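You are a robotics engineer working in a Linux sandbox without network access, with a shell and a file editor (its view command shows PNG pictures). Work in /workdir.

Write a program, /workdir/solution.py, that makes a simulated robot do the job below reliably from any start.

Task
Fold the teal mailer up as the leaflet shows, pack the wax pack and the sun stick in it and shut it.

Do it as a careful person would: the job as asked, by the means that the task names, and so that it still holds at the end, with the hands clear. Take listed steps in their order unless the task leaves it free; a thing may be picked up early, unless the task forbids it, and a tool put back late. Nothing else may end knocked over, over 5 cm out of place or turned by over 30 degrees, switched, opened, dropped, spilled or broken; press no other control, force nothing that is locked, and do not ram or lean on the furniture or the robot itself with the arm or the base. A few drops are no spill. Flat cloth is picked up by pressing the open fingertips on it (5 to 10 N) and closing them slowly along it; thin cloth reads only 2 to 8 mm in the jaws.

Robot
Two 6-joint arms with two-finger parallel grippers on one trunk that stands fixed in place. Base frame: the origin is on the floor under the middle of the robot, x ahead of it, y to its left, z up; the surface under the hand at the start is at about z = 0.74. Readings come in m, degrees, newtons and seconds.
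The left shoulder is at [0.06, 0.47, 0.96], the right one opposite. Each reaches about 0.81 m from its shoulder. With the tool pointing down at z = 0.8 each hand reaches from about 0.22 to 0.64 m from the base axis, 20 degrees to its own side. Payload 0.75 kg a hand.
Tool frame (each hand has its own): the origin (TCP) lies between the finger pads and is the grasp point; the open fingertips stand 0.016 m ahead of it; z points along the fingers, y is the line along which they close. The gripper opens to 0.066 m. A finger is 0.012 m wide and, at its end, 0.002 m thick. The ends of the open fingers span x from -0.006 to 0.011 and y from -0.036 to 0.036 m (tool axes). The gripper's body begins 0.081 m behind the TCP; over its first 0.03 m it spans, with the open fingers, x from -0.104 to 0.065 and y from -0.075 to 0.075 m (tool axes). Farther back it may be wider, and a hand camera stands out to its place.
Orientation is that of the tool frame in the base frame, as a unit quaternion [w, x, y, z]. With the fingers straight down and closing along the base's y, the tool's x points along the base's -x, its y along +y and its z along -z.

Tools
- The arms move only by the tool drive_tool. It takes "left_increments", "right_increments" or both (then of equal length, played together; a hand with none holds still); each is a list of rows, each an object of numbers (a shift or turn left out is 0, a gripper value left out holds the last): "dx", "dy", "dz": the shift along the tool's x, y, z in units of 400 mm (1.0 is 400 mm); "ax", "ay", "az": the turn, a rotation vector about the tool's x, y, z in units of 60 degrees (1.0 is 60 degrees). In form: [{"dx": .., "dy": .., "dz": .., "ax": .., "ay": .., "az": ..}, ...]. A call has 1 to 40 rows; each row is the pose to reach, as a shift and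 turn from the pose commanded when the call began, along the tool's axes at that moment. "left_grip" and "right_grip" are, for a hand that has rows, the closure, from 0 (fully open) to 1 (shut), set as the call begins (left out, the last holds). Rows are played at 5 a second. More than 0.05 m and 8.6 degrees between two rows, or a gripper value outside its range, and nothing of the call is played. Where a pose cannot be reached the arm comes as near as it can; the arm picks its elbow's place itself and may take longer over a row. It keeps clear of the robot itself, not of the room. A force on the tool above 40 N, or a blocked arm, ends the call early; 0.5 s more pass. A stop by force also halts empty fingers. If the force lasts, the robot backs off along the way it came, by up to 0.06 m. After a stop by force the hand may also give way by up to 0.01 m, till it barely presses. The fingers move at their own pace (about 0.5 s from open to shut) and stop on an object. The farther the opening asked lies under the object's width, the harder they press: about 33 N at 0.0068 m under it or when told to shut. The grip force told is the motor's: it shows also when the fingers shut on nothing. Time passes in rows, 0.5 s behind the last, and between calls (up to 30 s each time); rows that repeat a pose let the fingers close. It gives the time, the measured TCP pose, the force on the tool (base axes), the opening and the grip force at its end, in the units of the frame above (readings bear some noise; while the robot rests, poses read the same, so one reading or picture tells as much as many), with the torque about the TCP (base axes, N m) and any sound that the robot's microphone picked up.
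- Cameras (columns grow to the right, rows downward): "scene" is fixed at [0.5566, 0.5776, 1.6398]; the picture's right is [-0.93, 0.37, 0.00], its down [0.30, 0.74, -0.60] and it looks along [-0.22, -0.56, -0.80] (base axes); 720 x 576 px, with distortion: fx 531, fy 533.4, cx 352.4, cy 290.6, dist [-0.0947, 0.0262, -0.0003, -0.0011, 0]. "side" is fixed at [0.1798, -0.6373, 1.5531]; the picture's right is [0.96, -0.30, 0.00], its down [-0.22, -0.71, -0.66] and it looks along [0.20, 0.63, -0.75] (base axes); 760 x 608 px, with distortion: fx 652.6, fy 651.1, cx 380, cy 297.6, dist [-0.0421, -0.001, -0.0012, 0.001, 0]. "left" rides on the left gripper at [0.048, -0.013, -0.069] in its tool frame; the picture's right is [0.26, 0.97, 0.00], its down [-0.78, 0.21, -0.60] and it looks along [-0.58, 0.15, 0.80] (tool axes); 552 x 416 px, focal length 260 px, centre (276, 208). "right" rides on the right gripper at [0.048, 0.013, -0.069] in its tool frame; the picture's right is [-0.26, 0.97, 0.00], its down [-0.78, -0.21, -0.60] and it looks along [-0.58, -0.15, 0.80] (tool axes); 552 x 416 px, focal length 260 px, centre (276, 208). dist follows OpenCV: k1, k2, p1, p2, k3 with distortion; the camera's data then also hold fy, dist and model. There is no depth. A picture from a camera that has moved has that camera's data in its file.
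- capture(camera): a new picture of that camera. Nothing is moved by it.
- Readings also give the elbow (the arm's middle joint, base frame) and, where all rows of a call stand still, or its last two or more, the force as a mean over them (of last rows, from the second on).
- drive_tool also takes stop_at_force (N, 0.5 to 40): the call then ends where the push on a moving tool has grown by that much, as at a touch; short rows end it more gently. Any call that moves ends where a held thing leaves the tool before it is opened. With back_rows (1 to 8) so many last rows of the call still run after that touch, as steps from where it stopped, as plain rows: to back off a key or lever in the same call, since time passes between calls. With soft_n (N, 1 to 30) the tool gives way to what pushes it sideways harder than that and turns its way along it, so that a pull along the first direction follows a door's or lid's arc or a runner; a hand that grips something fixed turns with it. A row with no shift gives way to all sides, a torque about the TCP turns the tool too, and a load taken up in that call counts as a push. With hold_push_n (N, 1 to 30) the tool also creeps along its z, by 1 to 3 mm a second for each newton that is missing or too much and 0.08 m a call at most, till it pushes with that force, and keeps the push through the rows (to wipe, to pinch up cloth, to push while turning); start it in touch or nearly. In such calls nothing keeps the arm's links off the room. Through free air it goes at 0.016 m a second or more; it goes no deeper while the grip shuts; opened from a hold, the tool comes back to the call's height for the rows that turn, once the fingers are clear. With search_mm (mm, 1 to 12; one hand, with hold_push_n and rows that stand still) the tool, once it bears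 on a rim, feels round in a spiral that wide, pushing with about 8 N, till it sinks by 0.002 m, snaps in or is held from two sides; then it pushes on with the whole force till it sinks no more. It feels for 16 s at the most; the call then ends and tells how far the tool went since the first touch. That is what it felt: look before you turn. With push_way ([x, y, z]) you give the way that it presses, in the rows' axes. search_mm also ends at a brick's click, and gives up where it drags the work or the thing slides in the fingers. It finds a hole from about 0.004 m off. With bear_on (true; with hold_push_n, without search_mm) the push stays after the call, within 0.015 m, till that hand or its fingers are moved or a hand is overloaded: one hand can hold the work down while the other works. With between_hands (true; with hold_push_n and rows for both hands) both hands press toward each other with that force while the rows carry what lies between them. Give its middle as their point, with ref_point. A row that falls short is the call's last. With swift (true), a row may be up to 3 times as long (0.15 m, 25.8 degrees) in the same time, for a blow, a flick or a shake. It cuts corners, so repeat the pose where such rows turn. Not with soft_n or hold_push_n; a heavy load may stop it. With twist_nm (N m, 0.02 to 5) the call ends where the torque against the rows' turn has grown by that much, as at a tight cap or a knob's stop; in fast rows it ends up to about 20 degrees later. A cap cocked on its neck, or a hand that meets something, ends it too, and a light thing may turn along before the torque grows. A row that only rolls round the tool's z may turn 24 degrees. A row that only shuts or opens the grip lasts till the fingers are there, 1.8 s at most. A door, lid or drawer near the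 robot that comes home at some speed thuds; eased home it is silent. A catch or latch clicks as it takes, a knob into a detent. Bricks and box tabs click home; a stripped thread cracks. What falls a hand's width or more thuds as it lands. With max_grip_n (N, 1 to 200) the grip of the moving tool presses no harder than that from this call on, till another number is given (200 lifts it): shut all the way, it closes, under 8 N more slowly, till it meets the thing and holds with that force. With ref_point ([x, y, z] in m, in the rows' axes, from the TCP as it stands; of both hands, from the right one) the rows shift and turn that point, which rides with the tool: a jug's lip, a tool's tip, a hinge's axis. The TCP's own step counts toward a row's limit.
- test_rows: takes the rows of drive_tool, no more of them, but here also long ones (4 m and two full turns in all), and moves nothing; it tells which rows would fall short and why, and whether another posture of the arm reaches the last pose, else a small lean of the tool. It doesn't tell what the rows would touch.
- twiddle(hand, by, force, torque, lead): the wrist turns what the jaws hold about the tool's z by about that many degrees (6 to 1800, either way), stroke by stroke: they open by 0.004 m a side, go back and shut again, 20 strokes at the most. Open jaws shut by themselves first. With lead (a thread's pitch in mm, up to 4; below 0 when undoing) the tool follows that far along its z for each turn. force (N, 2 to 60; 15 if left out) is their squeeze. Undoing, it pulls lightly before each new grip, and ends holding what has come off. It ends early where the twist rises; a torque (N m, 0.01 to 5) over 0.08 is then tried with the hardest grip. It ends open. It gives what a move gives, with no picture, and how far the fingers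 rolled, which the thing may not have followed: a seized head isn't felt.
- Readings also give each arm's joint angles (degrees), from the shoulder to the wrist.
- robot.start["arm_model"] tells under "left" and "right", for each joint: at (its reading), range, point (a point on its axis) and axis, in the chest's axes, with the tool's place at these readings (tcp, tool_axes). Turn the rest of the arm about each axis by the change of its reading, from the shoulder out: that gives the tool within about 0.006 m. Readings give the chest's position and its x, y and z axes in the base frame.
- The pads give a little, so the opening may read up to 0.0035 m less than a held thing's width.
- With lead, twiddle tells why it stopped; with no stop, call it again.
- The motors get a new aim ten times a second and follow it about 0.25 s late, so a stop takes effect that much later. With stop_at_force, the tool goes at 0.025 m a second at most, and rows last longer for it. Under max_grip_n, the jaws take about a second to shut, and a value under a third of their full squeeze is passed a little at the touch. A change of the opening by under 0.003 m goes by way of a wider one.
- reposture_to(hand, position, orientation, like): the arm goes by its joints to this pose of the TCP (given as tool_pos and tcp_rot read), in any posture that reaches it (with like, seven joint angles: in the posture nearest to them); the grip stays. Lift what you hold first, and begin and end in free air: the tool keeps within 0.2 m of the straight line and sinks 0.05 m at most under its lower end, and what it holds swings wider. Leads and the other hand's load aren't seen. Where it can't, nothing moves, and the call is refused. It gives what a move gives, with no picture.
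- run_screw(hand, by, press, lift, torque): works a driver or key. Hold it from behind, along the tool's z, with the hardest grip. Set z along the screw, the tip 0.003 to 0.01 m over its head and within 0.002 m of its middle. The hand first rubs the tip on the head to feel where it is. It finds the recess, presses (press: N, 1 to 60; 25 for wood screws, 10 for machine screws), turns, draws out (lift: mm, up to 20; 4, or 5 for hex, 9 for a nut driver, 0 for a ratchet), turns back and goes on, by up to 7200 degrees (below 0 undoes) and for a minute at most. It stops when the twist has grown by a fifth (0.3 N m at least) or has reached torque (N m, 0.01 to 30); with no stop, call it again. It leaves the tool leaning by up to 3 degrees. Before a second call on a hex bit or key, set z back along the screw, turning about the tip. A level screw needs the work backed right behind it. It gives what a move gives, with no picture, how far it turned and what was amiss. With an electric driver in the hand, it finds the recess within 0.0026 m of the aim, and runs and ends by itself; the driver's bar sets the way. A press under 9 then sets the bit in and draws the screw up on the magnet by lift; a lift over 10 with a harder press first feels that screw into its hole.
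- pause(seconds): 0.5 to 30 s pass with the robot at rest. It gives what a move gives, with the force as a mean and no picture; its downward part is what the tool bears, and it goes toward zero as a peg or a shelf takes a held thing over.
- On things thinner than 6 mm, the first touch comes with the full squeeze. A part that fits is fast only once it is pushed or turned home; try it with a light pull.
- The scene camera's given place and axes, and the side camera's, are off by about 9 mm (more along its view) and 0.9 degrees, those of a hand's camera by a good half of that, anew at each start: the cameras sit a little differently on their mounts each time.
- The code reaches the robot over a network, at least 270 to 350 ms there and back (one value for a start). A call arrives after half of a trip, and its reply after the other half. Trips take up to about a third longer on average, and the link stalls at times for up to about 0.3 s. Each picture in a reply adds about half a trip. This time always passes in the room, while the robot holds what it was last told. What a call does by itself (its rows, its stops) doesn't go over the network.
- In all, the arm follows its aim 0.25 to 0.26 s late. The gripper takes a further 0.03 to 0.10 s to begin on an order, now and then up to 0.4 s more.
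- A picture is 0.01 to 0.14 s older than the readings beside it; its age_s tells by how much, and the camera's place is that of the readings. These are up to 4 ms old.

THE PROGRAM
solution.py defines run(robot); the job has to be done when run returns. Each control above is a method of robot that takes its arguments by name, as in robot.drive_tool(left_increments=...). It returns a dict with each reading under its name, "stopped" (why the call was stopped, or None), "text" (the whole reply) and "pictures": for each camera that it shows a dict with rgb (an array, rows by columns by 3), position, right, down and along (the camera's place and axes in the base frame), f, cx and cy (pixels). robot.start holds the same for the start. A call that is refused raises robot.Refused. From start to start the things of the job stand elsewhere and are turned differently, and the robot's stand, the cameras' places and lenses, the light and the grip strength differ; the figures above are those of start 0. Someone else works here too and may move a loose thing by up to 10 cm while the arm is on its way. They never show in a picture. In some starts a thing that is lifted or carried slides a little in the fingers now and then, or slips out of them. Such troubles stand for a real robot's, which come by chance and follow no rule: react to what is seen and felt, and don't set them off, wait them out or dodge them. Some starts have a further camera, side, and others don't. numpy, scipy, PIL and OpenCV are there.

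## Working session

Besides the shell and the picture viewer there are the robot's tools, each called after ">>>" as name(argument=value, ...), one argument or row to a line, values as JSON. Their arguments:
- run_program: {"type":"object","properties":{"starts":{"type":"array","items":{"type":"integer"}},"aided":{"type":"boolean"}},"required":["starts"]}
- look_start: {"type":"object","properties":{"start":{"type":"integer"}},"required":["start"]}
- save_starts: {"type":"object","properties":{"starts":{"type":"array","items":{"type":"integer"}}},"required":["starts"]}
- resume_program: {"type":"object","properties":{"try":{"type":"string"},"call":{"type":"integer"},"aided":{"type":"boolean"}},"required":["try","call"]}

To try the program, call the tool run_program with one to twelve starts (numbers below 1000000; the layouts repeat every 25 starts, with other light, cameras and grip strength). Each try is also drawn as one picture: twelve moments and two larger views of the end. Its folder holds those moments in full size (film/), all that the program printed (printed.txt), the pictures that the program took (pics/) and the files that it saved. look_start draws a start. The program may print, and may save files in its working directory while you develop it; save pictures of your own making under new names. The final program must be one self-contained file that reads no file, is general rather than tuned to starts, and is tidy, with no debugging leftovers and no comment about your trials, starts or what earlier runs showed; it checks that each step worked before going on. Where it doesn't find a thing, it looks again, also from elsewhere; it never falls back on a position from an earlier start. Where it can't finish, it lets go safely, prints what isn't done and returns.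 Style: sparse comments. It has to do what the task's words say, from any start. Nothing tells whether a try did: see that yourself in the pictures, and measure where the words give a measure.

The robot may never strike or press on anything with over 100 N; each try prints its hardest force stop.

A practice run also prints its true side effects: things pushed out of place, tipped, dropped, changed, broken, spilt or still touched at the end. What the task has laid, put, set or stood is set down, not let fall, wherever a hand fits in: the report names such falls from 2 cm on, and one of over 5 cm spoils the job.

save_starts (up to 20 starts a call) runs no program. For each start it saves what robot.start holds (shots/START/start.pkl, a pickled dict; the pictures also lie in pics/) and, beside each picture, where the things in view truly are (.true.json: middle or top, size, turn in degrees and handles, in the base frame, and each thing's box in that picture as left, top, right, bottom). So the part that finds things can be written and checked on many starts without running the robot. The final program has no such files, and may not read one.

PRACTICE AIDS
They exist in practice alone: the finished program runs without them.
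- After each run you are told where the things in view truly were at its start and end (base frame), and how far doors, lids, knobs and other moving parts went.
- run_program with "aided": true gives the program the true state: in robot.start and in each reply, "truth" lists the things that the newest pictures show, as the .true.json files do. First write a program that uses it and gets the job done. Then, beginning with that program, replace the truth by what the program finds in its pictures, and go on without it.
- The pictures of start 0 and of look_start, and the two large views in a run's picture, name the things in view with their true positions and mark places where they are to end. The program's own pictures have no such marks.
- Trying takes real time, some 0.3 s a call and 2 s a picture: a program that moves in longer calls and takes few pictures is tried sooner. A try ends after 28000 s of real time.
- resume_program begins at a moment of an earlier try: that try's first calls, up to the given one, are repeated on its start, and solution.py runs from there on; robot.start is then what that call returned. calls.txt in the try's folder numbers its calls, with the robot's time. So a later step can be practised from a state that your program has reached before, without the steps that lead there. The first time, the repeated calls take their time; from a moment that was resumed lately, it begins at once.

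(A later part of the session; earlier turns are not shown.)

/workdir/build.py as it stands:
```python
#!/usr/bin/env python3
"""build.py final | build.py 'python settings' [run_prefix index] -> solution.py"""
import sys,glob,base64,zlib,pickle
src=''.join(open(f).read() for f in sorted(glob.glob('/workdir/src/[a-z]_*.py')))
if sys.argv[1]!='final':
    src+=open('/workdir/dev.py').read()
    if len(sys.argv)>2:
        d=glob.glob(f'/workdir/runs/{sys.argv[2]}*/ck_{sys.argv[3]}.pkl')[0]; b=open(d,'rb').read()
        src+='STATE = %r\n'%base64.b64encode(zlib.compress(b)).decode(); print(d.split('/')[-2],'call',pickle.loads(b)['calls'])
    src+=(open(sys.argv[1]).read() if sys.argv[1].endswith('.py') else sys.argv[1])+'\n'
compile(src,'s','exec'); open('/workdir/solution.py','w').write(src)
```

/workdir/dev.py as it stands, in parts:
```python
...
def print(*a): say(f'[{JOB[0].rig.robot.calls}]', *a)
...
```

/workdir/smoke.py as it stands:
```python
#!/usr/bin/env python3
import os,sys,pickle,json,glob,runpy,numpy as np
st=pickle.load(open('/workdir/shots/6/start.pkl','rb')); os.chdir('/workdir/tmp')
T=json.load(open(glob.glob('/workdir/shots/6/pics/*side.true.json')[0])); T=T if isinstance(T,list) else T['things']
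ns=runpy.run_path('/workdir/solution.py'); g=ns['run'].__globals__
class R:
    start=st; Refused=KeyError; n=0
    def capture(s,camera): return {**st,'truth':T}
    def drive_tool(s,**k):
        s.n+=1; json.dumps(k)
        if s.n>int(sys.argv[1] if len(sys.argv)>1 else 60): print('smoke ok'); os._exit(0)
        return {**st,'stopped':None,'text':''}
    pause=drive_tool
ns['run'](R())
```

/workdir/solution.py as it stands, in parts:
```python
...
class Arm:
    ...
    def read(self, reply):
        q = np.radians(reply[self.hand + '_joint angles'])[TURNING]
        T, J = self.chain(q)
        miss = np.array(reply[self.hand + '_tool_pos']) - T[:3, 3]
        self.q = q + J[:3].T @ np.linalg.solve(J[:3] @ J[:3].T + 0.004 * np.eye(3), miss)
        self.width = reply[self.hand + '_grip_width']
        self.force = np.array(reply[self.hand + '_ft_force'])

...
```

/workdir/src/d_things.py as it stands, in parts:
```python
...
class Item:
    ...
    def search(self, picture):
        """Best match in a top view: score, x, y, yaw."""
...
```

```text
truly, at the start (base frame, m): teal mailer middle [0.343, -0.076, 0.741], turned -103.0 degrees; wax pack middle [0.525, 0.271, 0.75], turned 118.0 degrees; teal mailer inside top [0.346, -0.077, 0.743], turned -103.0 degrees; sun stick middle [0.588, -0.311, 0.749], turned 152.0 degrees; teal mailer right back ear middle [0.396, -0.193, 0.741], turned to 0.0 degrees (shut 90.0, open 0.0); teal mailer left inner wall middle [0.385, 0.102, 0.741], turned to -0.0 degrees (shut 90.0, open 0.0); teal mailer left wall top middle [0.377, 0.069, 0.741], turned to -0.0 degrees (shut 90.0, open 0.0); teal mailer right outer wall middle [0.316, -0.188, 0.741], turned to -0.0 degrees (shut 90.0, open 0.0); teal mailer right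 wall top middle [0.308, -0.222, 0.741], turned to -0.0 degrees (shut 90.0, open 0.0); teal mailer left front ear middle [0.289, 0.041, 0.741], turned to -0.0 degrees (shut 90.0, open 0.0); teal mailer left outer wall middle [0.369, 0.035, 0.741], turned to -0.0 degrees (shut 90.0, open 0.0); teal mailer right inner wall middle [0.3, -0.255, 0.741], turned to -0.0 degrees (shut 90.0, open 0.0); teal mailer right lid wing middle [0.475, -0.206, 0.741], turned to 0.0 degrees (shut 90.0, open 0.0); teal mailer back wall middle [0.421, -0.095, 0.741], turned to -0.0 degrees (shut 90.0, open 0.0); teal mailer right front ear middle [0.242, -0.157, 0.741], turned to -0.0 degrees (shut 90.0, open 0.0); teal mailer left back ear middle [0.443, 0.004, 0.741], turned to 0.0 degrees (shut 90.0, open 0.0)
truly, at the end (base frame, m): teal mailer middle [0.4, -0.003, 0.741], turned -89.0 degrees; teal mailer left wall top middle [0.398, 0.077, 0.804], turned to 90.6 degrees (shut 90.0, open 0.0); teal mailer right wall top middle [0.401, -0.083, 0.805], turned to 88.7 degrees (shut 90.0, open 0.0); teal mailer left outer wall middle [0.398, 0.08, 0.773], turned to 89.6 degrees (shut 90.0, open 0.0); teal mailer left inner wall middle [0.399, 0.073, 0.774], turned to 88.7 degrees (shut 90.0, open 0.0); teal mailer left lid wing middle [0.4, 0.068, 0.779], turned to 93.3 degrees (shut 90.0, open 0.0); teal mailer right outer wall middle [0.401, -0.087, 0.773], turned to 89.6 degrees (shut 90.0, open 0.0); teal mailer right inner wall middle [0.401, -0.079, 0.774], turned to 90.7 degrees (shut 90.0, open 0.0); teal mailer lid middle [0.4, -0.003, 0.802], turned to 91.4 degrees (shut 90.0, open 0.0); teal mailer tuck flap middle [0.353, -0.004, 0.772], turned to 88.1 degrees (shut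 90.0, open 0.0); teal mailer front wall middle [0.35, -0.004, 0.773], turned to 88.5 degrees (shut 90.0, open 0.0); teal mailer back wall middle [0.448, -0.002, 0.773], turned to 91.2 degrees (shut 90.0, open 0.0); leaflet middle [0.791, -0.183, 0.873], turned -79.0 degrees
truly, parts that move: teal mailer right back ear turns from 90 (shut) to 0 (open) degrees: 0 at the start, -33.3 to 172 on the way, 89.4 at the end; teal mailer left inner wall turns from 90 (shut) to 0 (open) degrees: -0 at the start, -0 to 109.4 on the way, 88.7 at the end; teal mailer left wall top turns from 90 (shut) to 0 (open) degrees: -0 at the start, -0.1 to 99.2 on the way, 90.6 at the end; teal mailer right outer wall turns from 90 (shut) to 0 (open) degrees: -0 at the start, -0.1 to 90.7 on the way, 89.6 at the end; teal mailer right wall top turns from 90 (shut) to 0 (open) degrees: -0 at the start, -0 to 98.8 on the way, 88.7 at the end; teal mailer left front ear turns from 90 (shut) to 0 (open) degrees: -0 at the start, -19.1 to 163.8 on the way, 89.4 at the end; teal mailer left outer wall turns from 90 (shut) to 0 (open) degrees: -0 at the start, -0.7 to 90.7 on the way, 89.6 at the end; teal mailer right inner wall turns from 90 (shut) to 0 (open) degrees: -0 at the start, -0 to 109.3 on the way, 90.7 at the end
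The mailer is folded, packed and shut.

start 622: the program ran to its end; ended at 1598 s after 704 calls; force stops 0; side effects: none; picture: runs/100_start622/film.png
truly, at the start (base frame, m): teal mailer middle [0.312, -0.022, 0.741], turned 155.0 degrees; wax pack middle [0.495, 0.284, 0.75], turned -45.0 degrees; teal mailer inside top [0.31, -0.026, 0.743], turned 155.0 degrees; sun stick middle [0.473, -0.298, 0.749], turned 106.0 degrees; teal mailer left back ear middle [0.371, -0.136, 0.741], turned to 0.0 degrees (shut 90.0, open 0.0); teal mailer left lid wing middle [0.332, -0.206, 0.741], turned to 0.0 degrees (shut 90.0, open 0.0); teal mailer back wall middle [0.278, -0.095, 0.741], turned to -0.0 degrees (shut 90.0, open 0.0); teal mailer lid middle [0.245, -0.167, 0.741], turned to -0.0 degrees (shut 90.0, open 0.0); teal mailer left outer wall middle [0.416, -0.07, 0.741], turned to -0.0 degrees (shut 90.0, open 0.0); teal mailer left wall top middle [0.448, -0.085, 0.741], turned to -0.0 degrees (shut 90.0, open 0.0); teal mailer tuck flap middle [0.214, -0.235, 0.741], turned to -0.0 degrees (shut 90.0, open 0.0); teal mailer left inner wall middle [0.479, -0.099, 0.741], turned to -0.0 degrees (shut 90.0, open 0.0); teal mailer right front ear middle [0.253, 0.092, 0.741], turned to -0.0 degrees (shut 90.0, open 0.0); teal mailer right back ear middle [0.187, -0.051, 0.741], turned to 0.0 degrees (shut 90.0, open 0.0); teal mailer right lid wing middle [0.159, -0.127, 0.741], turned to -0.0 degrees (shut 90.0, open 0.0); teal mailer front wall middle [0.346, 0.051, 0.741], turned to -0.0 degrees (shut 90.0, open 0.0)
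truly, at the end (base frame, m): teal mailer middle [0.397, -0.004, 0.741], turned -90.0 degrees; teal mailer left wall top middle [0.397, 0.077, 0.804], turned to 91.8 degrees (shut 90.0, open 0.0); teal mailer right wall top middle [0.397, -0.084, 0.804], turned to 93.5 degrees (shut 90.0, open 0.0); teal mailer left outer wall middle [0.397, 0.08, 0.773], turned to 89.6 degrees (shut 90.0, open 0.0); teal mailer left inner wall middle [0.397, 0.073, 0.774], turned to 87.5 degrees (shut 90.0, open 0.0); teal mailer left lid wing middle [0.399, 0.067, 0.779], turned to 93.8 degrees (shut 90.0, open 0.0); teal mailer right outer wall middle [0.397, -0.087, 0.773], turned to 89.6 degrees (shut 90.0, open 0.0); teal mailer right inner wall middle [0.397, -0.08, 0.773], turned to 85.9 degrees (shut 90.0, open 0.0); teal mailer lid middle [0.398, -0.004, 0.802], turned to 91.4 degrees (shut 90.0, open 0.0); teal mailer tuck flap middle [0.351, -0.004, 0.772], turned to 88.1 degrees (shut 90.0, open 0.0); teal mailer front wall middle [0.347, -0.004, 0.773], turned to 88.0 degrees (shut 90.0, open 0.0); teal mailer back wall middle [0.446, -0.004, 0.773], turned to 91.2 degrees (shut 90.0, open 0.0); leaflet middle [0.777, -0.096, 0.873], turned -89.0 degrees
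truly, parts that move: teal mailer left back ear turns from 90 (shut) to 0 (open) degrees: 0 at the start, -28.4 to 172 on the way, 89.4 at the end; teal mailer left lid wing turns from 90 (shut) to 0 (open) degrees: 0 at the start, -0.3 to 172 on the way, 93.8 at the end; teal mailer back wall turns from 90 (shut) to 0 (open) degrees: -0 at the start, -0.1 to 91.2 on the way, 91.2 at the end; teal mailer lid turns from 90 (shut) to 0 (open) degrees: -0 at the start, -3.8 to 91.6 on the way, 91.4 at the end; teal mailer left outer wall turns from 90 (shut) to 0 (open) degrees: -0 at the start, -0.3 to 90.8 on the way, 89.6 at the end; teal mailer left wall top turns from 90 (shut) to 0 (open) degrees: -0 at the start, -0 to 98.7 on the way, 91.8 at the end; teal mailer tuck flap turns from 90 (shut) to 0 (open) degrees: -0 at the start, -0.7 to 121.3 on the way, 88.1 at the end; teal mailer left inner wall turns from 90 (shut) to 0 (open) degrees: -0 at the start, -0 to 109.5 on the way, 87.5 at the end
The mailer is folded, packed and shut.

start 623: the program ran to its end; ended at 1489 s after 636 calls; force stops 0; side effects: none; picture: runs/100_start623/film.png
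truly, at the start (base frame, m): teal mailer middle [0.482, -0.038, 0.741], turned 125.0 degrees; wax pack middle [0.367, 0.355, 0.75], turned -121.0 degrees; teal mailer inside top [0.479, -0.04, 0.743], turned 125.0 degrees; sun stick middle [0.364, -0.292, 0.749], turned -38.0 degrees; teal mailer right inner wall middle [0.378, 0.113, 0.741], turned to -0.0 degrees (shut 90.0, open 0.0); teal mailer right wall top middle [0.397, 0.086, 0.741], turned to -0.0 degrees (shut 90.0, open 0.0); teal mailer right outer wall middle [0.417, 0.057, 0.741], turned to -0.0 degrees (shut 90.0, open 0.0); teal mailer right back ear middle [0.359, 0.001, 0.741], turned to 0.0 degrees (shut 90.0, open 0.0); teal mailer right front ear middle [0.489, 0.091, 0.741], turned to -0.0 degrees (shut 90.0, open 0.0); teal mailer right lid wing middle [0.297, -0.05, 0.741], turned to 0.0 degrees (shut 90.0, open 0.0); teal mailer lid middle [0.351, -0.128, 0.741], turned to -0.0 degrees (shut 90.0, open 0.0); teal mailer tuck flap middle [0.289, -0.171, 0.741], turned to -0.0 degrees (shut 90.0, open 0.0); teal mailer back wall middle [0.416, -0.084, 0.741], turned to -0.0 degrees (shut 90.0, open 0.0); teal mailer left lid wing middle [0.405, -0.206, 0.741], turned to 0.0 degrees (shut 90.0, open 0.0); teal mailer front wall middle [0.548, 0.008, 0.741], turned to 0.0 degrees (shut 90.0, open 0.0); teal mailer left back ear middle [0.475, -0.166, 0.741], turned to 0.0 degrees (shut 90.0, open 0.0)
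truly, at the end (base frame, m): teal mailer middle [0.4, -0.002, 0.741], turned -90.0 degrees; teal mailer left wall top middle [0.4, 0.078, 0.805], turned to 87.5 degrees (shut 90.0, open 0.0); teal mailer right wall top middle [0.399, -0.083, 0.804], turned to 94.1 degrees (shut 90.0, open 0.0); teal mailer left outer wall middle [0.4, 0.081, 0.773], turned to 89.6 degrees (shut 90.0, open 0.0); teal mailer left front ear middle [0.37, 0.078, 0.773], turned to 89.4 degrees (shut 90.0, open 0.0); teal mailer left inner wall middle [0.4, 0.074, 0.774], turned to 91.9 degrees (shut 90.0, open 0.0); teal mailer right outer wall middle [0.399, -0.086, 0.773], turned to 89.6 degrees (shut 90.0, open 0.0); teal mailer right front ear middle [0.369, -0.082, 0.773], turned to 89.4 degrees (shut 90.0, open 0.0); teal mailer right inner wall middle [0.399, -0.079, 0.773], turned to 85.2 degrees (shut 90.0, open 0.0); teal mailer right lid wing middle [0.401, -0.075, 0.779], turned to 89.1 degrees (shut 90.0, open 0.0); teal mailer lid middle [0.4, -0.002, 0.802], turned to 91.5 degrees (shut 90.0, open 0.0); teal mailer tuck flap middle [0.353, -0.002, 0.772], turned to 88.0 degrees (shut 90.0, open 0.0); teal mailer front wall middle [0.348, -0.002, 0.773], turned to 85.1 degrees (shut 90.0, open 0.0); teal mailer back wall middle [0.448, -0.003, 0.773], turned to 91.2 degrees (shut 90.0, open 0.0); leaflet middle [0.772, -0.112, 0.873], turned -87.0 degrees
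truly, parts that move: teal mailer right inner wall turns from 90 (shut) to 0 (open) degrees: -0 at the start, -0 to 109.6 on the way, 85.2 at the end; teal mailer right wall top turns from 90 (shut) to 0 (open) degrees: -0 at the start, -0 to 94.9 on the way, 94.1 at the end; teal mailer right outer wall turns from 90 (shut) to 0 (open) degrees: -0 at the start, -0.2 to 91 on the way, 89.6 at the end; teal mailer right back ear turns from 90 (shut) to 0 (open) degrees: 0 at the start, -27.8 to 172 on the way, 89.5 at the end; teal mailer right front ear turns from 90 (shut) to 0 (open) degrees: -0 at the start, -12.6 to 161.9 on the way, 89.4 at the end; teal mailer right lid wing turns from 90 (shut) to 0 (open) degrees: 0 at the start, -0.8 to 172 on the way, 89.1 at the end; teal mailer lid turns from 90 (shut) to 0 (open) degrees: -0 at the start, -4.2 to 91.6 on the way, 91.5 at the end; teal mailer tuck flap turns from 90 (shut) to 0 (open) degrees: -0 at the start, -0 to 117.7 on the way, 88 at the end
The mailer is folded, packed and shut.

start 624: the program ran to its end; ended at 1385 s after 614 calls; force stops 0; side effects: none; picture: runs/100_start624/film.png
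truly, at the start (base frame, m): teal mailer middle [0.405, -0.14, 0.741], turned -46.0 degrees; wax pack middle [0.528, 0.328, 0.75], turned 174.0 degrees; teal mailer inside top [0.408, -0.137, 0.743], turned -46.0 degrees; sun stick middle [0.331, -0.313, 0.749], turned 99.0 degrees; teal mailer left lid wing middle [0.453, 0.039, 0.741], turned to 0.0 degrees (shut 90.0, open 0.0); teal mailer left back ear middle [0.392, -0.012, 0.741], turned to 0.0 degrees (shut 90.0, open 0.0); teal mailer left inner wall middle [0.277, -0.008, 0.741], turned to -0.0 degrees (shut 90.0, open 0.0); teal mailer left wall top middle [0.301, -0.033, 0.741], turned to -0.0 degrees (shut 90.0, open 0.0); teal mailer lid middle [0.52, -0.029, 0.741], turned to -0.0 degrees (shut 90.0, open 0.0); teal mailer left outer wall middle [0.325, -0.058, 0.741], turned to -0.0 degrees (shut 90.0, open 0.0); teal mailer tuck flap middle [0.574, 0.023, 0.741], turned to -0.0 degrees (shut 90.0, open 0.0); teal mailer front wall middle [0.348, -0.196, 0.741], turned to 0.0 degrees (shut 90.0, open 0.0); teal mailer back wall middle [0.463, -0.084, 0.741], turned to -0.0 degrees (shut 90.0, open 0.0); teal mailer right front ear middle [0.419, -0.268, 0.741], turned to -0.0 degrees (shut 90.0, open 0.0); teal mailer right outer wall middle [0.485, -0.223, 0.741], turned to -0.0 degrees (shut 90.0, open 0.0); teal mailer left front ear middle [0.278, -0.122, 0.741], turned to -0.0 degrees (shut 90.0, open 0.0)
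truly, at the end (base frame, m): teal mailer middle [0.383, -0.015, 0.741], turned -91.0 degrees; teal mailer left wall top middle [0.385, 0.065, 0.804], turned to 94.5 degrees (shut 90.0, open 0.0); teal mailer right wall top middle [0.381, -0.096, 0.804], turned to 94.6 degrees (shut 90.0, open 0.0); teal mailer left outer wall middle [0.385, 0.068, 0.773], turned to 89.6 degrees (shut 90.0, open 0.0); teal mailer right outer wall middle [0.381, -0.099, 0.773], turned to 89.6 degrees (shut 90.0, open 0.0); teal mailer left inner wall middle [0.385, 0.061, 0.773], turned to 84.9 degrees (shut 90.0, open 0.0); teal mailer left lid wing middle [0.387, 0.056, 0.779], turned to 92.5 degrees (shut 90.0, open 0.0); teal mailer right inner wall middle [0.381, -0.092, 0.773], turned to 84.8 degrees (shut 90.0, open 0.0); teal mailer right lid wing middle [0.383, -0.087, 0.779], turned to 92.1 degrees (shut 90.0, open 0.0); teal mailer lid middle [0.384, -0.015, 0.802], turned to 91.5 degrees (shut 90.0, open 0.0); teal mailer tuck flap middle [0.337, -0.014, 0.772], turned to 88.1 degrees (shut 90.0, open 0.0); teal mailer front wall middle [0.333, -0.014, 0.773], turned to 86.8 degrees (shut 90.0, open 0.0); teal mailer back wall middle [0.432, -0.017, 0.773], turned to 91.2 degrees (shut 90.0, open 0.0); leaflet middle [0.756, 0.102, 0.873], turned -80.0 degrees
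truly, parts that move: teal mailer left lid wing turns from 90 (shut) to 0 (open) degrees: 0 at the start, -0.2 to 172 on the way, 92.5 at the end; teal mailer left back ear turns from 90 (shut) to 0 (open) degrees: 0 at the start, -33.3 to 168.1 on the way, 89.4 at the end; teal mailer left inner wall turns from 90 (shut) to 0 (open) degrees: -0 at the start, -0 to 108.9 on the way, 84.9 at the end; teal mailer left wall top turns from 90 (shut) to 0 (open) degrees: -0 at the start, -0 to 99.1 on the way, 94.5 at the end; teal mailer lid turns from 90 (shut) to 0 (open) degrees: -0 at the start, -4.5 to 91.6 on the way, 91.5 at the end; teal mailer left outer wall turns from 90 (shut) to 0 (open) degrees: -0 at the start, -3.1 to 90.5 on the way, 89.6 at the end; teal mailer tuck flap turns from 90 (shut) to 0 (open) degrees: -0 at the start, -0.9 to 120.1 on the way, 88.1 at the end; teal mailer front wall turns from 90 (shut) to 0 (open) degrees: 0 at the start, 0 to 143.3 on the way, 86.8 at the end
The mailer is folded, packed and shut.
```

```bash
cd /workdir && python3 tmp/ends.py 100; cat runs/100_start615/printed.txt; grep -n "left the tool" runs/100_start615/calls.txt | cut -c1-200 | head; grep -n "thud\|heard" runs/100_start6*/calls.txt | cut -c1-160 | head -5; sed -n '/^def pack/,/^def is_packed/p' src/i_items.py | head -70
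```

```text
packing the wax pack: a move was stopped: stopped in row 4 (left hand): the held thing left the tool; the commanded pose is now the measured one
The mailer is folded, packed and shut.
def pack(job, item):
    job.observe()
    bring_back(job)
    seek(job, item)
    inside = np.all(np.abs(corners_in_mailer(job, item).mean(0)) < (49, 80))
    hand = nearest_hand(job, item)
    hand.other.aside(PACKING)
    if not inside and np.abs(corners_in_mailer(job, item)[:, 1]).min() < 112:
        draw_clear(job, hand, item)
    frame, angles = pick(job, hand, item, (14,), item.size[1] / MM + 14 if inside else OPEN)
    y = hand.side * item.slot

    def held(z):
        return hand.at((6, y, z), PACKING, inward=5 * np.sign(y))
    if inside:
        hand.go(hand.at((2, 0, 22), angles, frame=frame), held(22), speed=40, within=1.2)
    else:
        hand.go(*level_way(hand.at((2, 0, 20), angles, frame=frame), hand.at((0, 170, 22), PACKING)))
        hand.go(hand.at((0, 150, 92), PACKING), held(92), held(22), speed=80, within=1.2)
    hand.go(held(10.5), speed=30, hold=1)
    release(job, hand, hand.arm.width / MM + 5.5)
    hand.go(held(100))
    if not item.find([job.rig.look(hand.name)]):
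        raise Trouble(f'the {item.name} is not in the mailer')
    hand.go(hand.at((-10, 150, 120), PACKING))
    hand.aside()
```

View /workdir/tmp/m.png

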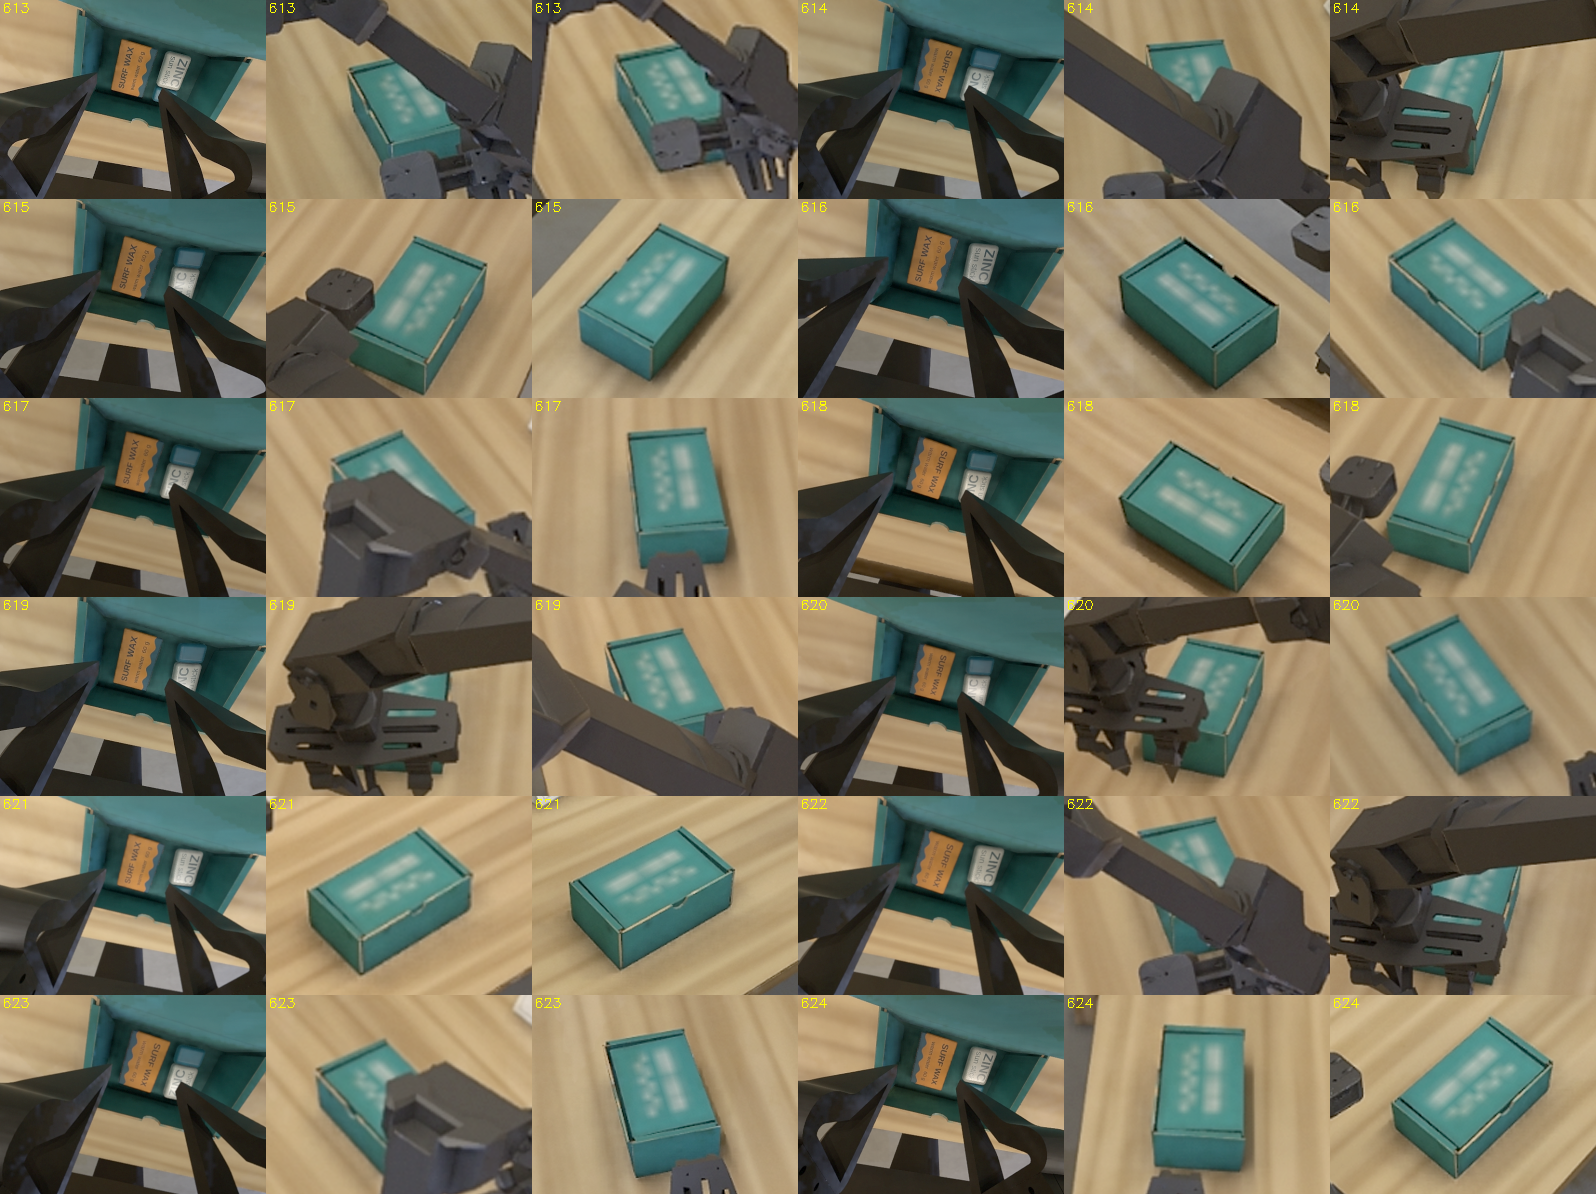

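```bash
cd /workdir && cmp solution.py old/final_d.py && wc -l solution.py && grep -n "open(\|pickle\|truth\|\.save\|imwrite\|import \|#" solution.py | cut -c1-150; grep -n -i "trial\|start [0-9]\|earlier\|debug\|run [0-9]" solution.py; python3 - <<'E'
import ast,re
s=open('/workdir/solution.py').read(); t=ast.parse(s)
names=[n.name for n in ast.walk(t) if isinstance(n,(ast.FunctionDef,ast.ClassDef))]+[x.id for n in t.body if isinstance(n,ast.Assign) for tg in n.targets for x in ast.walk(tg) if isinstance(x,ast.Name)]
print('unused:',[n for n in names if len(re.findall(r'\b'+n+r'\b',s))<2])
E
grep -n "print(" solution.py
```

```text
1902 solution.py
2:from functools import partial
4:import cv2
5:import numpy as np
6:from scipy.optimize import least_squares
7:from scipy.spatial.transform import Rotation
99:# The mailer's frame: x toward the lid, y along the floor's long side, z up from the table.
604:    """Kinematics of one arm as it is read, and the errors between that and the truth."""
605:    # Joint zeros, the arm's footing, the camera on the hand.
403:                if (trial := score(v + step)) > best:
404:                    v, best = v + step, trial
unused: ['run', 'WALL']
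1015:                print(f'withdrawing: {trouble}')
1026:                print(f'{what}: {trouble}')
1896:            print('Not done:', '; '.join(name for name, *_ in plan[index:]))
1898:    print('The mailer is folded, packed and shut.')
```

```bash
cd /workdir && grep -n "WALL" src/*.py; python3 - <<'E'
import glob,re
for f in glob.glob('/workdir/src/*.py'):
    for l in open(f):
        if re.search(r'\bWALL\b',l): print(f,repr(l))
E
```

```text
src/b_card.py:3:WALL = 63.0
src/g_walls.py:9:WALLS = {1: 'back', -1: 'front'}
src/g_walls.py:102:    ear = hand.own(f'{WALLS[end]} ear')
src/g_walls.py:106:    if job.folds[ear] > 34 and job.folds[WALLS[end]] < 30:
src/g_walls.py:116:    wall, holder = WALLS[end], hand.other
src/g_walls.py:176:    wall = WALLS[end]
src/g_walls.py:196:    wall = job.folds[WALLS[end]]
src/g_walls.py:218:    return [end for end, wall in WALLS.items() if job.folds[hand.own(f'{wall} ear')] < 65]
/workdir/src/b_card.py 'WALL = 63.0\n'
```

```bash
cd /workdir && sed -i '/^WALL = 63.0$/d' src/b_card.py && ./build.py final && diff solution.py old/final_d.py; timeout 200 python3 -u smoke.py 3 2>&1 | tail -2; cp solution.py old/final_e.py
```

```text
100a101
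> WALL = 63.0
smoke ok
```

>>> run_program(
  starts=[600,601,602,603,604,605,606,607,608,609],
  aided=false,
)

```text
start 600: the program ran to its end; ended at 1478 s after 675 calls; force stops 0; side effects: none; picture: runs/101_start600/film.png
truly, at the start (base frame, m): teal mailer middle [0.407, 0.059, 0.741], turned -134.0 degrees; wax pack middle [0.388, 0.375, 0.75], turned 141.0 degrees; teal mailer inside top [0.41, 0.056, 0.743], turned -134.0 degrees; sun stick middle [0.346, -0.319, 0.749], turned -11.0 degrees; teal mailer right inner wall middle [0.281, -0.074, 0.741], turned to -0.0 degrees (shut 90.0, open 0.0); teal mailer right wall top middle [0.304, -0.049, 0.741], turned to -0.0 degrees (shut 90.0, open 0.0); teal mailer left front ear middle [0.42, 0.187, 0.741], turned to -0.0 degrees (shut 90.0, open 0.0); teal mailer right outer wall middle [0.328, -0.024, 0.741], turned to -0.0 degrees (shut 90.0, open 0.0); teal mailer front wall middle [0.349, 0.114, 0.741], turned to 0.0 degrees (shut 90.0, open 0.0); teal mailer right front ear middle [0.28, 0.04, 0.741], turned to -0.0 degrees (shut 90.0, open 0.0); teal mailer right back ear middle [0.395, -0.069, 0.741], turned to 0.0 degrees (shut 90.0, open 0.0); teal mailer left outer wall middle [0.487, 0.142, 0.741], turned to -0.0 degrees (shut 90.0, open 0.0); teal mailer left wall top middle [0.511, 0.168, 0.741], turned to -0.0 degrees (shut 90.0, open 0.0); teal mailer left inner wall middle [0.534, 0.192, 0.741], turned to -0.0 degrees (shut 90.0, open 0.0); teal mailer right lid wing middle [0.457, -0.119, 0.741], turned to 0.0 degrees (shut 90.0, open 0.0); teal mailer back wall middle [0.466, 0.004, 0.741], turned to -0.0 degrees (shut 90.0, open 0.0)
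truly, at the end (base frame, m): teal mailer middle [0.399, -0.01, 0.741], turned -86.0 degrees; teal mailer left wall top middle [0.394, 0.07, 0.804], turned to 93.9 degrees (shut 90.0, open 0.0); teal mailer right wall top middle [0.405, -0.09, 0.804], turned to 93.9 degrees (shut 90.0, open 0.0); teal mailer left outer wall middle [0.394, 0.073, 0.773], turned to 89.6 degrees (shut 90.0, open 0.0); teal mailer left inner wall middle [0.394, 0.066, 0.773], turned to 85.5 degrees (shut 90.0, open 0.0); teal mailer left lid wing middle [0.396, 0.06, 0.779], turned to 93.3 degrees (shut 90.0, open 0.0); teal mailer right outer wall middle [0.405, -0.094, 0.773], turned to 89.6 degrees (shut 90.0, open 0.0); teal mailer right inner wall middle [0.405, -0.087, 0.773], turned to 85.4 degrees (shut 90.0, open 0.0); teal mailer right lid wing middle [0.406, -0.082, 0.779], turned to 89.8 degrees (shut 90.0, open 0.0); teal mailer lid middle [0.4, -0.01, 0.802], turned to 91.6 degrees (shut 90.0, open 0.0); teal mailer back wall middle [0.448, -0.007, 0.773], turned to 91.2 degrees (shut 90.0, open 0.0); teal mailer tuck flap middle [0.353, -0.014, 0.772], turned to 88.0 degrees (shut 90.0, open 0.0); teal mailer front wall middle [0.349, -0.014, 0.773], turned to 87.8 degrees (shut 90.0, open 0.0); leaflet middle [0.715, 0.169, 0.873], turned -74.0 degrees
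truly, parts that move: teal mailer right inner wall turns from 90 (shut) to 0 (open) degrees: -0 at the start, -0 to 108.2 on the way, 85.4 at the end; teal mailer right wall top turns from 90 (shut) to 0 (open) degrees: -0 at the start, -0 to 94.8 on the way, 93.9 at the end; teal mailer left front ear turns from 90 (shut) to 0 (open) degrees: -0 at the start, -19.6 to 160.1 on the way, 89.5 at the end; teal mailer right outer wall turns from 90 (shut) to 0 (open) degrees: -0 at the start, -0.4 to 90.6 on the way, 89.6 at the end; teal mailer front wall turns from 90 (shut) to 0 (open) degrees: 0 at the start, 0 to 144.8 on the way, 87.8 at the end; teal mailer right front ear turns from 90 (shut) to 0 (open) degrees: -0 at the start, -18.5 to 164.3 on the way, 89.6 at the end; teal mailer right back ear turns from 90 (shut) to 0 (open) degrees: 0 at the start, -27.8 to 165.8 on the way, 89.6 at the end; teal mailer left outer wall turns from 90 (shut) to 0 (open) degrees: -0 at the start, -2.4 to 90.5 on the way, 89.6 at the end
The mailer is folded, packed and shut.

start 601: the program ran to its end; ended at 1492 s after 684 calls; force stops 0; side effects: none; picture: runs/101_start601/film.png
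truly, at the start (base frame, m): teal mailer middle [0.37, -0.109, 0.741], turned 17.0 degrees; wax pack middle [0.444, 0.335, 0.75], turned -148.0 degrees; teal mailer inside top [0.368, -0.105, 0.743], turned 17.0 degrees; sun stick middle [0.438, -0.315, 0.749], turned 163.0 degrees; teal mailer front wall middle [0.393, -0.186, 0.741], turned to 0.0 degrees (shut 90.0, open 0.0); teal mailer tuck flap middle [0.3, 0.115, 0.741], turned to -0.0 degrees (shut 90.0, open 0.0); teal mailer lid middle [0.322, 0.043, 0.741], turned to -0.0 degrees (shut 90.0, open 0.0); teal mailer left front ear middle [0.296, -0.215, 0.741], turned to -0.0 degrees (shut 90.0, open 0.0); teal mailer right lid wing middle [0.413, 0.071, 0.741], turned to 0.0 degrees (shut 90.0, open 0.0); teal mailer right front ear middle [0.49, -0.154, 0.741], turned to -0.0 degrees (shut 90.0, open 0.0); teal mailer left lid wing middle [0.232, 0.015, 0.741], turned to 0.0 degrees (shut 90.0, open 0.0); teal mailer back wall middle [0.346, -0.032, 0.741], turned to -0.0 degrees (shut 90.0, open 0.0); teal mailer left outer wall middle [0.26, -0.143, 0.741], turned to -0.0 degrees (shut 90.0, open 0.0); teal mailer right back ear middle [0.443, -0.004, 0.741], turned to 0.0 degrees (shut 90.0, open 0.0); teal mailer left wall top middle [0.226, -0.154, 0.741], turned to -0.0 degrees (shut 90.0, open 0.0); teal mailer right outer wall middle [0.479, -0.075, 0.741], turned to -0.0 degrees (shut 90.0, open 0.0)
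truly, at the end (base frame, m): teal mailer middle [0.397, -0.006, 0.741], turned -92.0 degrees; teal mailer left wall top middle [0.399, 0.075, 0.804], turned to 94.2 degrees (shut 90.0, open 0.0); teal mailer right wall top middle [0.394, -0.086, 0.804], turned to 94.0 degrees (shut 90.0, open 0.0); teal mailer left outer wall middle [0.399, 0.078, 0.773], turned to 89.6 degrees (shut 90.0, open 0.0); teal mailer left inner wall middle [0.399, 0.071, 0.773], turned to 85.1 degrees (shut 90.0, open 0.0); teal mailer left lid wing middle [0.4, 0.065, 0.779], turned to 92.5 degrees (shut 90.0, open 0.0); teal mailer right outer wall middle [0.394, -0.089, 0.773], turned to 89.6 degrees (shut 90.0, open 0.0); teal mailer right inner wall middle [0.394, -0.082, 0.773], turned to 85.3 degrees (shut 90.0, open 0.0); teal mailer right lid wing middle [0.396, -0.077, 0.779], turned to 92.7 degrees (shut 90.0, open 0.0); teal mailer lid middle [0.397, -0.006, 0.802], turned to 91.5 degrees (shut 90.0, open 0.0); teal mailer front wall middle [0.347, -0.004, 0.773], turned to 89.1 degrees (shut 90.0, open 0.0); teal mailer back wall middle [0.445, -0.007, 0.773], turned to 91.2 degrees (shut 90.0, open 0.0); leaflet middle [0.75, -0.094, 0.873], turned -100.0 degrees
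truly, parts that move: teal mailer front wall turns from 90 (shut) to 0 (open) degrees: 0 at the start, 0 to 144.2 on the way, 89.1 at the end; teal mailer tuck flap turns from 90 (shut) to 0 (open) degrees: -0 at the start, -0.5 to 119.8 on the way, 88.1 at the end; teal mailer lid turns from 90 (shut) to 0 (open) degrees: -0 at the start, -6 to 91.6 on the way, 91.5 at the end; teal mailer left front ear turns from 90 (shut) to 0 (open) degrees: -0 at the start, -17.5 to 161.3 on the way, 89.4 at the end; teal mailer right lid wing turns from 90 (shut) to 0 (open) degrees: 0 at the start, -0.8 to 172 on the way, 92.7 at the end; teal mailer right front ear turns from 90 (shut) to 0 (open) degrees: -0 at the start, -17 to 100.3 on the way, 90 at the end; teal mailer left lid wing turns from 90 (shut) to 0 (open) degrees: 0 at the start, -0.3 to 172 on the way, 92.5 at the end; teal mailer back wall turns from 90 (shut) to 0 (open) degrees: -0 at the start, -0.1 to 91.2 on the way, 91.2 at the end
The mailer is folded, packed and shut.

start 602: the program ran to its end; ended at 1497 s after 640 calls; force stops 0; side effects: none; picture: runs/101_start602/film.png
truly, at the start (base frame, m): teal mailer middle [0.382, -0.053, 0.741], turned -50.0 degrees; wax pack middle [0.5, 0.311, 0.75], turned 104.0 degrees; teal mailer inside top [0.385, -0.051, 0.743], turned -50.0 degrees; sun stick middle [0.438, -0.3, 0.749], turned 175.0 degrees; teal mailer front wall middle [0.321, -0.105, 0.741], turned to 0.0 degrees (shut 90.0, open 0.0); teal mailer right front ear middle [0.387, -0.182, 0.741], turned to -0.0 degrees (shut 90.0, open 0.0); teal mailer right outer wall middle [0.456, -0.141, 0.741], turned to -0.0 degrees (shut 90.0, open 0.0); teal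 mailer left front ear middle [0.256, -0.027, 0.741], turned to -0.0 degrees (shut 90.0, open 0.0); teal mailer left back ear middle [0.377, 0.075, 0.741], turned to 0.0 degrees (shut 90.0, open 0.0); teal mailer right wall top middle [0.479, -0.168, 0.741], turned to -0.0 degrees (shut 90.0, open 0.0); teal mailer left wall top middle [0.285, 0.061, 0.741], turned to -0.0 degrees (shut 90.0, open 0.0); teal mailer left outer wall middle [0.308, 0.034, 0.741], turned to -0.0 degrees (shut 90.0, open 0.0); teal mailer left inner wall middle [0.263, 0.087, 0.741], turned to -0.0 degrees (shut 90.0, open 0.0); teal mailer back wall middle [0.444, -0.001, 0.741], turned to -0.0 degrees (shut 90.0, open 0.0); teal mailer left lid wing middle [0.442, 0.122, 0.741], turned to 0.0 degrees (shut 90.0, open 0.0); teal mailer right inner wall middle [0.501, -0.194, 0.741], turned to -0.0 degrees (shut 90.0, open 0.0)
truly, at the end (base frame, m): teal mailer middle [0.401, -0.011, 0.741], turned -87.0 degrees; teal mailer left wall top middle [0.396, 0.069, 0.805], turned to 87.0 degrees (shut 90.0, open 0.0); teal mailer right wall top middle [0.405, -0.091, 0.804], turned to 94.2 degrees (shut 90.0, open 0.0); teal mailer left outer wall middle [0.396, 0.072, 0.773], turned to 89.6 degrees (shut 90.0, open 0.0); teal mailer left inner wall middle [0.396, 0.065, 0.774], turned to 92.3 degrees (shut 90.0, open 0.0); teal mailer right outer wall middle [0.405, -0.095, 0.773], turned to 89.6 degrees (shut 90.0, open 0.0); teal mailer right inner wall middle [0.405, -0.088, 0.773], turned to 85.2 degrees (shut 90.0, open 0.0); teal mailer right lid wing middle [0.406, -0.083, 0.779], turned to 90.4 degrees (shut 90.0, open 0.0); teal mailer lid middle [0.401, -0.011, 0.802], turned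 to 91.5 degrees (shut 90.0, open 0.0); teal mailer tuck flap middle [0.354, -0.014, 0.772], turned to 88.1 degrees (shut 90.0, open 0.0); teal mailer front wall middle [0.351, -0.014, 0.773], turned to 88.5 degrees (shut 90.0, open 0.0); teal mailer back wall middle [0.449, -0.009, 0.773], turned to 91.2 degrees (shut 90.0, open 0.0); leaflet middle [0.729, 0.114, 0.873], turned -85.0 degrees
truly, parts that move: teal mailer front wall turns from 90 (shut) to 0 (open) degrees: 0 at the start, 0 to 144.1 on the way, 88.5 at the end; teal mailer right front ear turns from 90 (shut) to 0 (open) degrees: -0 at the start, -16.7 to 162.4 on the way, 89.9 at the end; teal mailer right outer wall turns from 90 (shut) to 0 (open) degrees: -0 at the start, -0.1 to 90.6 on the way, 89.6 at the end; teal mailer left front ear turns from 90 (shut) to 0 (open) degrees: -0 at the start, -18.1 to 161.1 on the way, 89.4 at the end; teal mailer left back ear turns from 90 (shut) to 0 (open) degrees: 0 at the start, -27.8 to 170.8 on the way, 89.5 at the end; teal mailer right wall top turns from 90 (shut) to 0 (open) degrees: -0 at the start, -0.4 to 94.9 on the way, 94.2 at the end; teal mailer left wall top turns from 90 (shut) to 0 (open) degrees: -0 at the start, -0.1 to 98.5 on the way, 87 at the end; teal mailer left outer wall turns from 90 (shut) to 0 (open) degrees: -0 at the start, -3 to 90.6 on the way, 89.6 at the end
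The mailer is folded, packed and shut.

start 603: the program ran to its end; ended at 2802 s after 1138 calls; force stops 0; side effects: none; picture: runs/101_start603/film.png
truly, at the start (base frame, m): teal mailer middle [0.505, -0.101, 0.741], turned 95.0 degrees; wax pack middle [0.518, 0.278, 0.75], turned 167.0 degrees; teal mailer inside top [0.501, -0.102, 0.743], turned 95.0 degrees; sun stick middle [0.471, -0.398, 0.749], turned 143.0 degrees; teal mailer left inner wall middle [0.522, -0.284, 0.741], turned to -0.0 degrees (shut 90.0, open 0.0); teal mailer left wall top middle [0.519, -0.25, 0.741], turned to -0.0 degrees (shut 90.0, open 0.0); teal mailer left back ear middle [0.436, -0.209, 0.741], turned to 0.0 degrees (shut 90.0, open 0.0); teal mailer left outer wall middle [0.516, -0.216, 0.741], turned to -0.0 degrees (shut 90.0, open 0.0); teal mailer left lid wing middle [0.356, -0.21, 0.741], turned to 0.0 degrees (shut 90.0, open 0.0); teal mailer right lid wing middle [0.338, -0.021, 0.741], turned to 0.0 degrees (shut 90.0, open 0.0); teal mailer left front ear middle [0.593, -0.195, 0.741], turned to -0.0 degrees (shut 90.0, open 0.0); teal mailer right back ear middle [0.417, -0.008, 0.741], turned to 0.0 degrees (shut 90.0, open 0.0); teal mailer back wall middle [0.425, -0.109, 0.741], turned to -0.0 degrees (shut 90.0, open 0.0); teal mailer tuck flap middle [0.272, -0.123, 0.741], turned to -0.0 degrees (shut 90.0, open 0.0); teal mailer lid middle [0.346, -0.116, 0.741], turned to -0.0 degrees (shut 90.0, open 0.0); teal mailer right wall top middle [0.491, 0.048, 0.741], turned to -0.0 degrees (shut 90.0, open 0.0)
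truly, at the end (base frame, m): teal mailer middle [0.406, 0.011, 0.741], turned -85.0 degrees; teal mailer left wall top middle [0.399, 0.091, 0.805], turned to 86.9 degrees (shut 90.0, open 0.0); teal mailer left lid wing middle [0.396, 0.081, 0.812], turned to 93.5 degrees (shut 90.0, open 0.0); teal mailer right wall top middle [0.412, -0.069, 0.804], turned to 91.2 degrees (shut 90.0, open 0.0); teal mailer left outer wall middle [0.399, 0.095, 0.773], turned to 89.6 degrees (shut 90.0, open 0.0); teal mailer right lid wing middle [0.407, -0.059, 0.812], turned to 94.0 degrees (shut 90.0, open 0.0); teal mailer right outer wall middle [0.413, -0.072, 0.773], turned to 89.6 degrees (shut 90.0, open 0.0); teal mailer right inner wall middle [0.412, -0.065, 0.774], turned to 88.1 degrees (shut 90.0, open 0.0); teal mailer lid middle [0.414, 0.012, 0.831], turned to 54.8 degrees (shut 90.0, open 0.0); teal mailer tuck flap middle [0.348, 0.007, 0.849], turned to 50.9 degrees (shut 90.0, open 0.0); teal mailer front wall middle [0.358, 0.007, 0.773], turned to 91.2 degrees (shut 90.0, open 0.0); teal mailer back wall middle [0.454, 0.015, 0.773], turned to 91.2 degrees (shut 90.0, open 0.0)
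truly, parts that move: teal mailer left inner wall turns from 90 (shut) to 0 (open) degrees: -0 at the start, -0.9 to 108.4 on the way, 92.4 at the end; teal mailer left wall top turns from 90 (shut) to 0 (open) degrees: -0 at the start, -0 to 86.9 on the way, 86.9 at the end; teal mailer left back ear turns from 90 (shut) to 0 (open) degrees: 0 at the start, -30.4 to 165 on the way, 89.5 at the end; teal mailer left outer wall turns from 90 (shut) to 0 (open) degrees: -0 at the start, -1.8 to 90.4 on the way, 89.6 at the end; teal mailer left lid wing turns from 90 (shut) to 0 (open) degrees: 0 at the start, 0 to 172 on the way, 93.5 at the end; teal mailer right lid wing turns from 90 (shut) to 0 (open) degrees: 0 at the start, -0.4 to 172 on the way, 94 at the end; teal mailer left front ear turns from 90 (shut) to 0 (open) degrees: -0 at the start, -16.3 to 166 on the way, 89.5 at the end; teal mailer right back ear turns from 90 (shut) to 0 (open) degrees: 0 at the start, -29.6 to 160.6 on the way, 90 at the end
folding the left side: the side flap stayed down
Not done: shutting the lid

start 604: the program ran to its end; ended at 1525 s after 681 calls; force stops 0; side effects: none; picture: runs/101_start604/film.png
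truly, at the start (base frame, m): teal mailer middle [0.412, -0.113, 0.741], turned 40.0 degrees; wax pack middle [0.335, 0.235, 0.75], turned -107.0 degrees; teal mailer inside top [0.409, -0.11, 0.743], turned 40.0 degrees; sun stick middle [0.385, -0.329, 0.749], turned 43.0 degrees; teal mailer left front ear middle [0.385, -0.239, 0.741], turned to -0.0 degrees (shut 90.0, open 0.0); teal mailer tuck flap middle [0.261, 0.067, 0.741], turned to -0.0 degrees (shut 90.0, open 0.0); teal mailer lid middle [0.309, 0.009, 0.741], turned to -0.0 degrees (shut 90.0, open 0.0); teal mailer right lid wing middle [0.382, 0.07, 0.741], turned to 0.0 degrees (shut 90.0, open 0.0); teal mailer left lid wing middle [0.237, -0.052, 0.741], turned to 0.0 degrees (shut 90.0, open 0.0); teal mailer front wall middle [0.463, -0.175, 0.741], turned to 0.0 degrees (shut 90.0, open 0.0); teal mailer back wall middle [0.36, -0.051, 0.741], turned to -0.0 degrees (shut 90.0, open 0.0); teal mailer left wall top middle [0.297, -0.209, 0.741], turned to -0.0 degrees (shut 90.0, open 0.0); teal mailer left inner wall middle [0.271, -0.231, 0.741], turned to -0.0 degrees (shut 90.0, open 0.0); teal mailer left outer wall middle [0.323, -0.187, 0.741], turned to -0.0 degrees (shut 90.0, open 0.0); teal mailer right back ear middle [0.438, 0.012, 0.741], turned to 0.0 degrees (shut 90.0, open 0.0); teal mailer left back ear middle [0.283, -0.118, 0.741], turned to 0.0 degrees (shut 90.0, open 0.0)
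truly, at the end (base frame, m): teal mailer middle [0.413, -0.005, 0.741], turned -86.0 degrees; teal mailer left wall top middle [0.407, 0.075, 0.804], turned to 94.4 degrees (shut 90.0, open 0.0); teal mailer right wall top middle [0.419, -0.085, 0.804], turned to 94.7 degrees (shut 90.0, open 0.0); teal mailer left outer wall middle [0.407, 0.078, 0.773], turned to 89.6 degrees (shut 90.0, open 0.0); teal mailer left inner wall middle [0.407, 0.071, 0.773], turned to 84.9 degrees (shut 90.0, open 0.0); teal mailer right outer wall middle [0.419, -0.089, 0.773], turned to 89.6 degrees (shut 90.0, open 0.0); teal mailer left lid wing middle [0.409, 0.066, 0.779], turned to 92.1 degrees (shut 90.0, open 0.0); teal mailer right inner wall middle [0.419, -0.081, 0.773], turned to 84.6 degrees (shut 90.0, open 0.0); teal mailer right lid wing middle [0.42, -0.075, 0.779], turned to 94.1 degrees (shut 90.0, open 0.0); teal mailer lid middle [0.413, -0.005, 0.802], turned to 91.5 degrees (shut 90.0, open 0.0); teal mailer front wall middle [0.364, -0.009, 0.773], turned to 89.1 degrees (shut 90.0, open 0.0); teal mailer back wall middle [0.461, -0.002, 0.773], turned to 91.2 degrees (shut 90.0, open 0.0); leaflet middle [0.775, -0.066, 0.873], turned -95.0 degrees
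truly, parts that move: teal mailer left front ear turns from 90 (shut) to 0 (open) degrees: -0 at the start, -18.3 to 159.8 on the way, 89.4 at the end; teal mailer tuck flap turns from 90 (shut) to 0 (open) degrees: -0 at the start, -0 to 123.4 on the way, 88.1 at the end; teal mailer lid turns from 90 (shut) to 0 (open) degrees: -0 at the start, -5.3 to 91.6 on the way, 91.5 at the end; teal mailer right lid wing turns from 90 (shut) to 0 (open) degrees: 0 at the start, -1.2 to 172 on the way, 94.1 at the end; teal mailer left lid wing turns from 90 (shut) to 0 (open) degrees: 0 at the start, -1 to 172 on the way, 92.1 at the end; teal mailer front wall turns from 90 (shut) to 0 (open) degrees: 0 at the start, 0 to 144.6 on the way, 89.1 at the end; teal mailer back wall turns from 90 (shut) to 0 (open) degrees: -0 at the start, -0.1 to 91.2 on the way, 91.2 at the end; teal mailer left wall top turns from 90 (shut) to 0 (open) degrees: -0 at the start, -0 to 95 on the way, 94.4 at the end
making room for the sun stick: a move was stopped: stopped in row 8 (right hand): the held thing left the tool; the commanded pose is now the measured one
The mailer is folded, packed and shut.

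start 605: the program ran to its end; ended at 1462 s after 664 calls; force stops 0; side effects: none; picture: runs/101_start605/film.png
truly, at the start (base frame, m): teal mailer middle [0.37, -0.068, 0.741], turned -3.0 degrees; wax pack middle [0.306, 0.371, 0.75], turned 125.0 degrees; teal mailer inside top [0.37, -0.064, 0.743], turned -3.0 degrees; sun stick middle [0.277, -0.331, 0.749], turned 130.0 degrees; teal mailer front wall middle [0.366, -0.148, 0.741], turned to 0.0 degrees (shut 90.0, open 0.0); teal mailer right front ear middle [0.467, -0.152, 0.741], turned to -0.0 degrees (shut 90.0, open 0.0); teal mailer left front ear middle [0.265, -0.142, 0.741], turned to -0.0 degrees (shut 90.0, open 0.0); teal mailer lid middle [0.378, 0.091, 0.741], turned to -0.0 degrees (shut 90.0, open 0.0); teal mailer left lid wing middle [0.283, 0.096, 0.741], turned to 0.0 degrees (shut 90.0, open 0.0); teal mailer tuck flap middle [0.382, 0.166, 0.741], turned to -0.0 degrees (shut 90.0, open 0.0); teal mailer right outer wall middle [0.485, -0.074, 0.741], turned to -0.0 degrees (shut 90.0, open 0.0); teal mailer back wall middle [0.374, 0.013, 0.741], turned to -0.0 degrees (shut 90.0, open 0.0); teal mailer left back ear middle [0.273, 0.016, 0.741], turned to 0.0 degrees (shut 90.0, open 0.0); teal mailer left outer wall middle [0.255, -0.062, 0.741], turned to -0.0 degrees (shut 90.0, open 0.0); teal mailer right wall top middle [0.52, -0.075, 0.741], turned to -0.0 degrees (shut 90.0, open 0.0); teal mailer right lid wing middle [0.473, 0.086, 0.741], turned to 0.0 degrees (shut 90.0, open 0.0)
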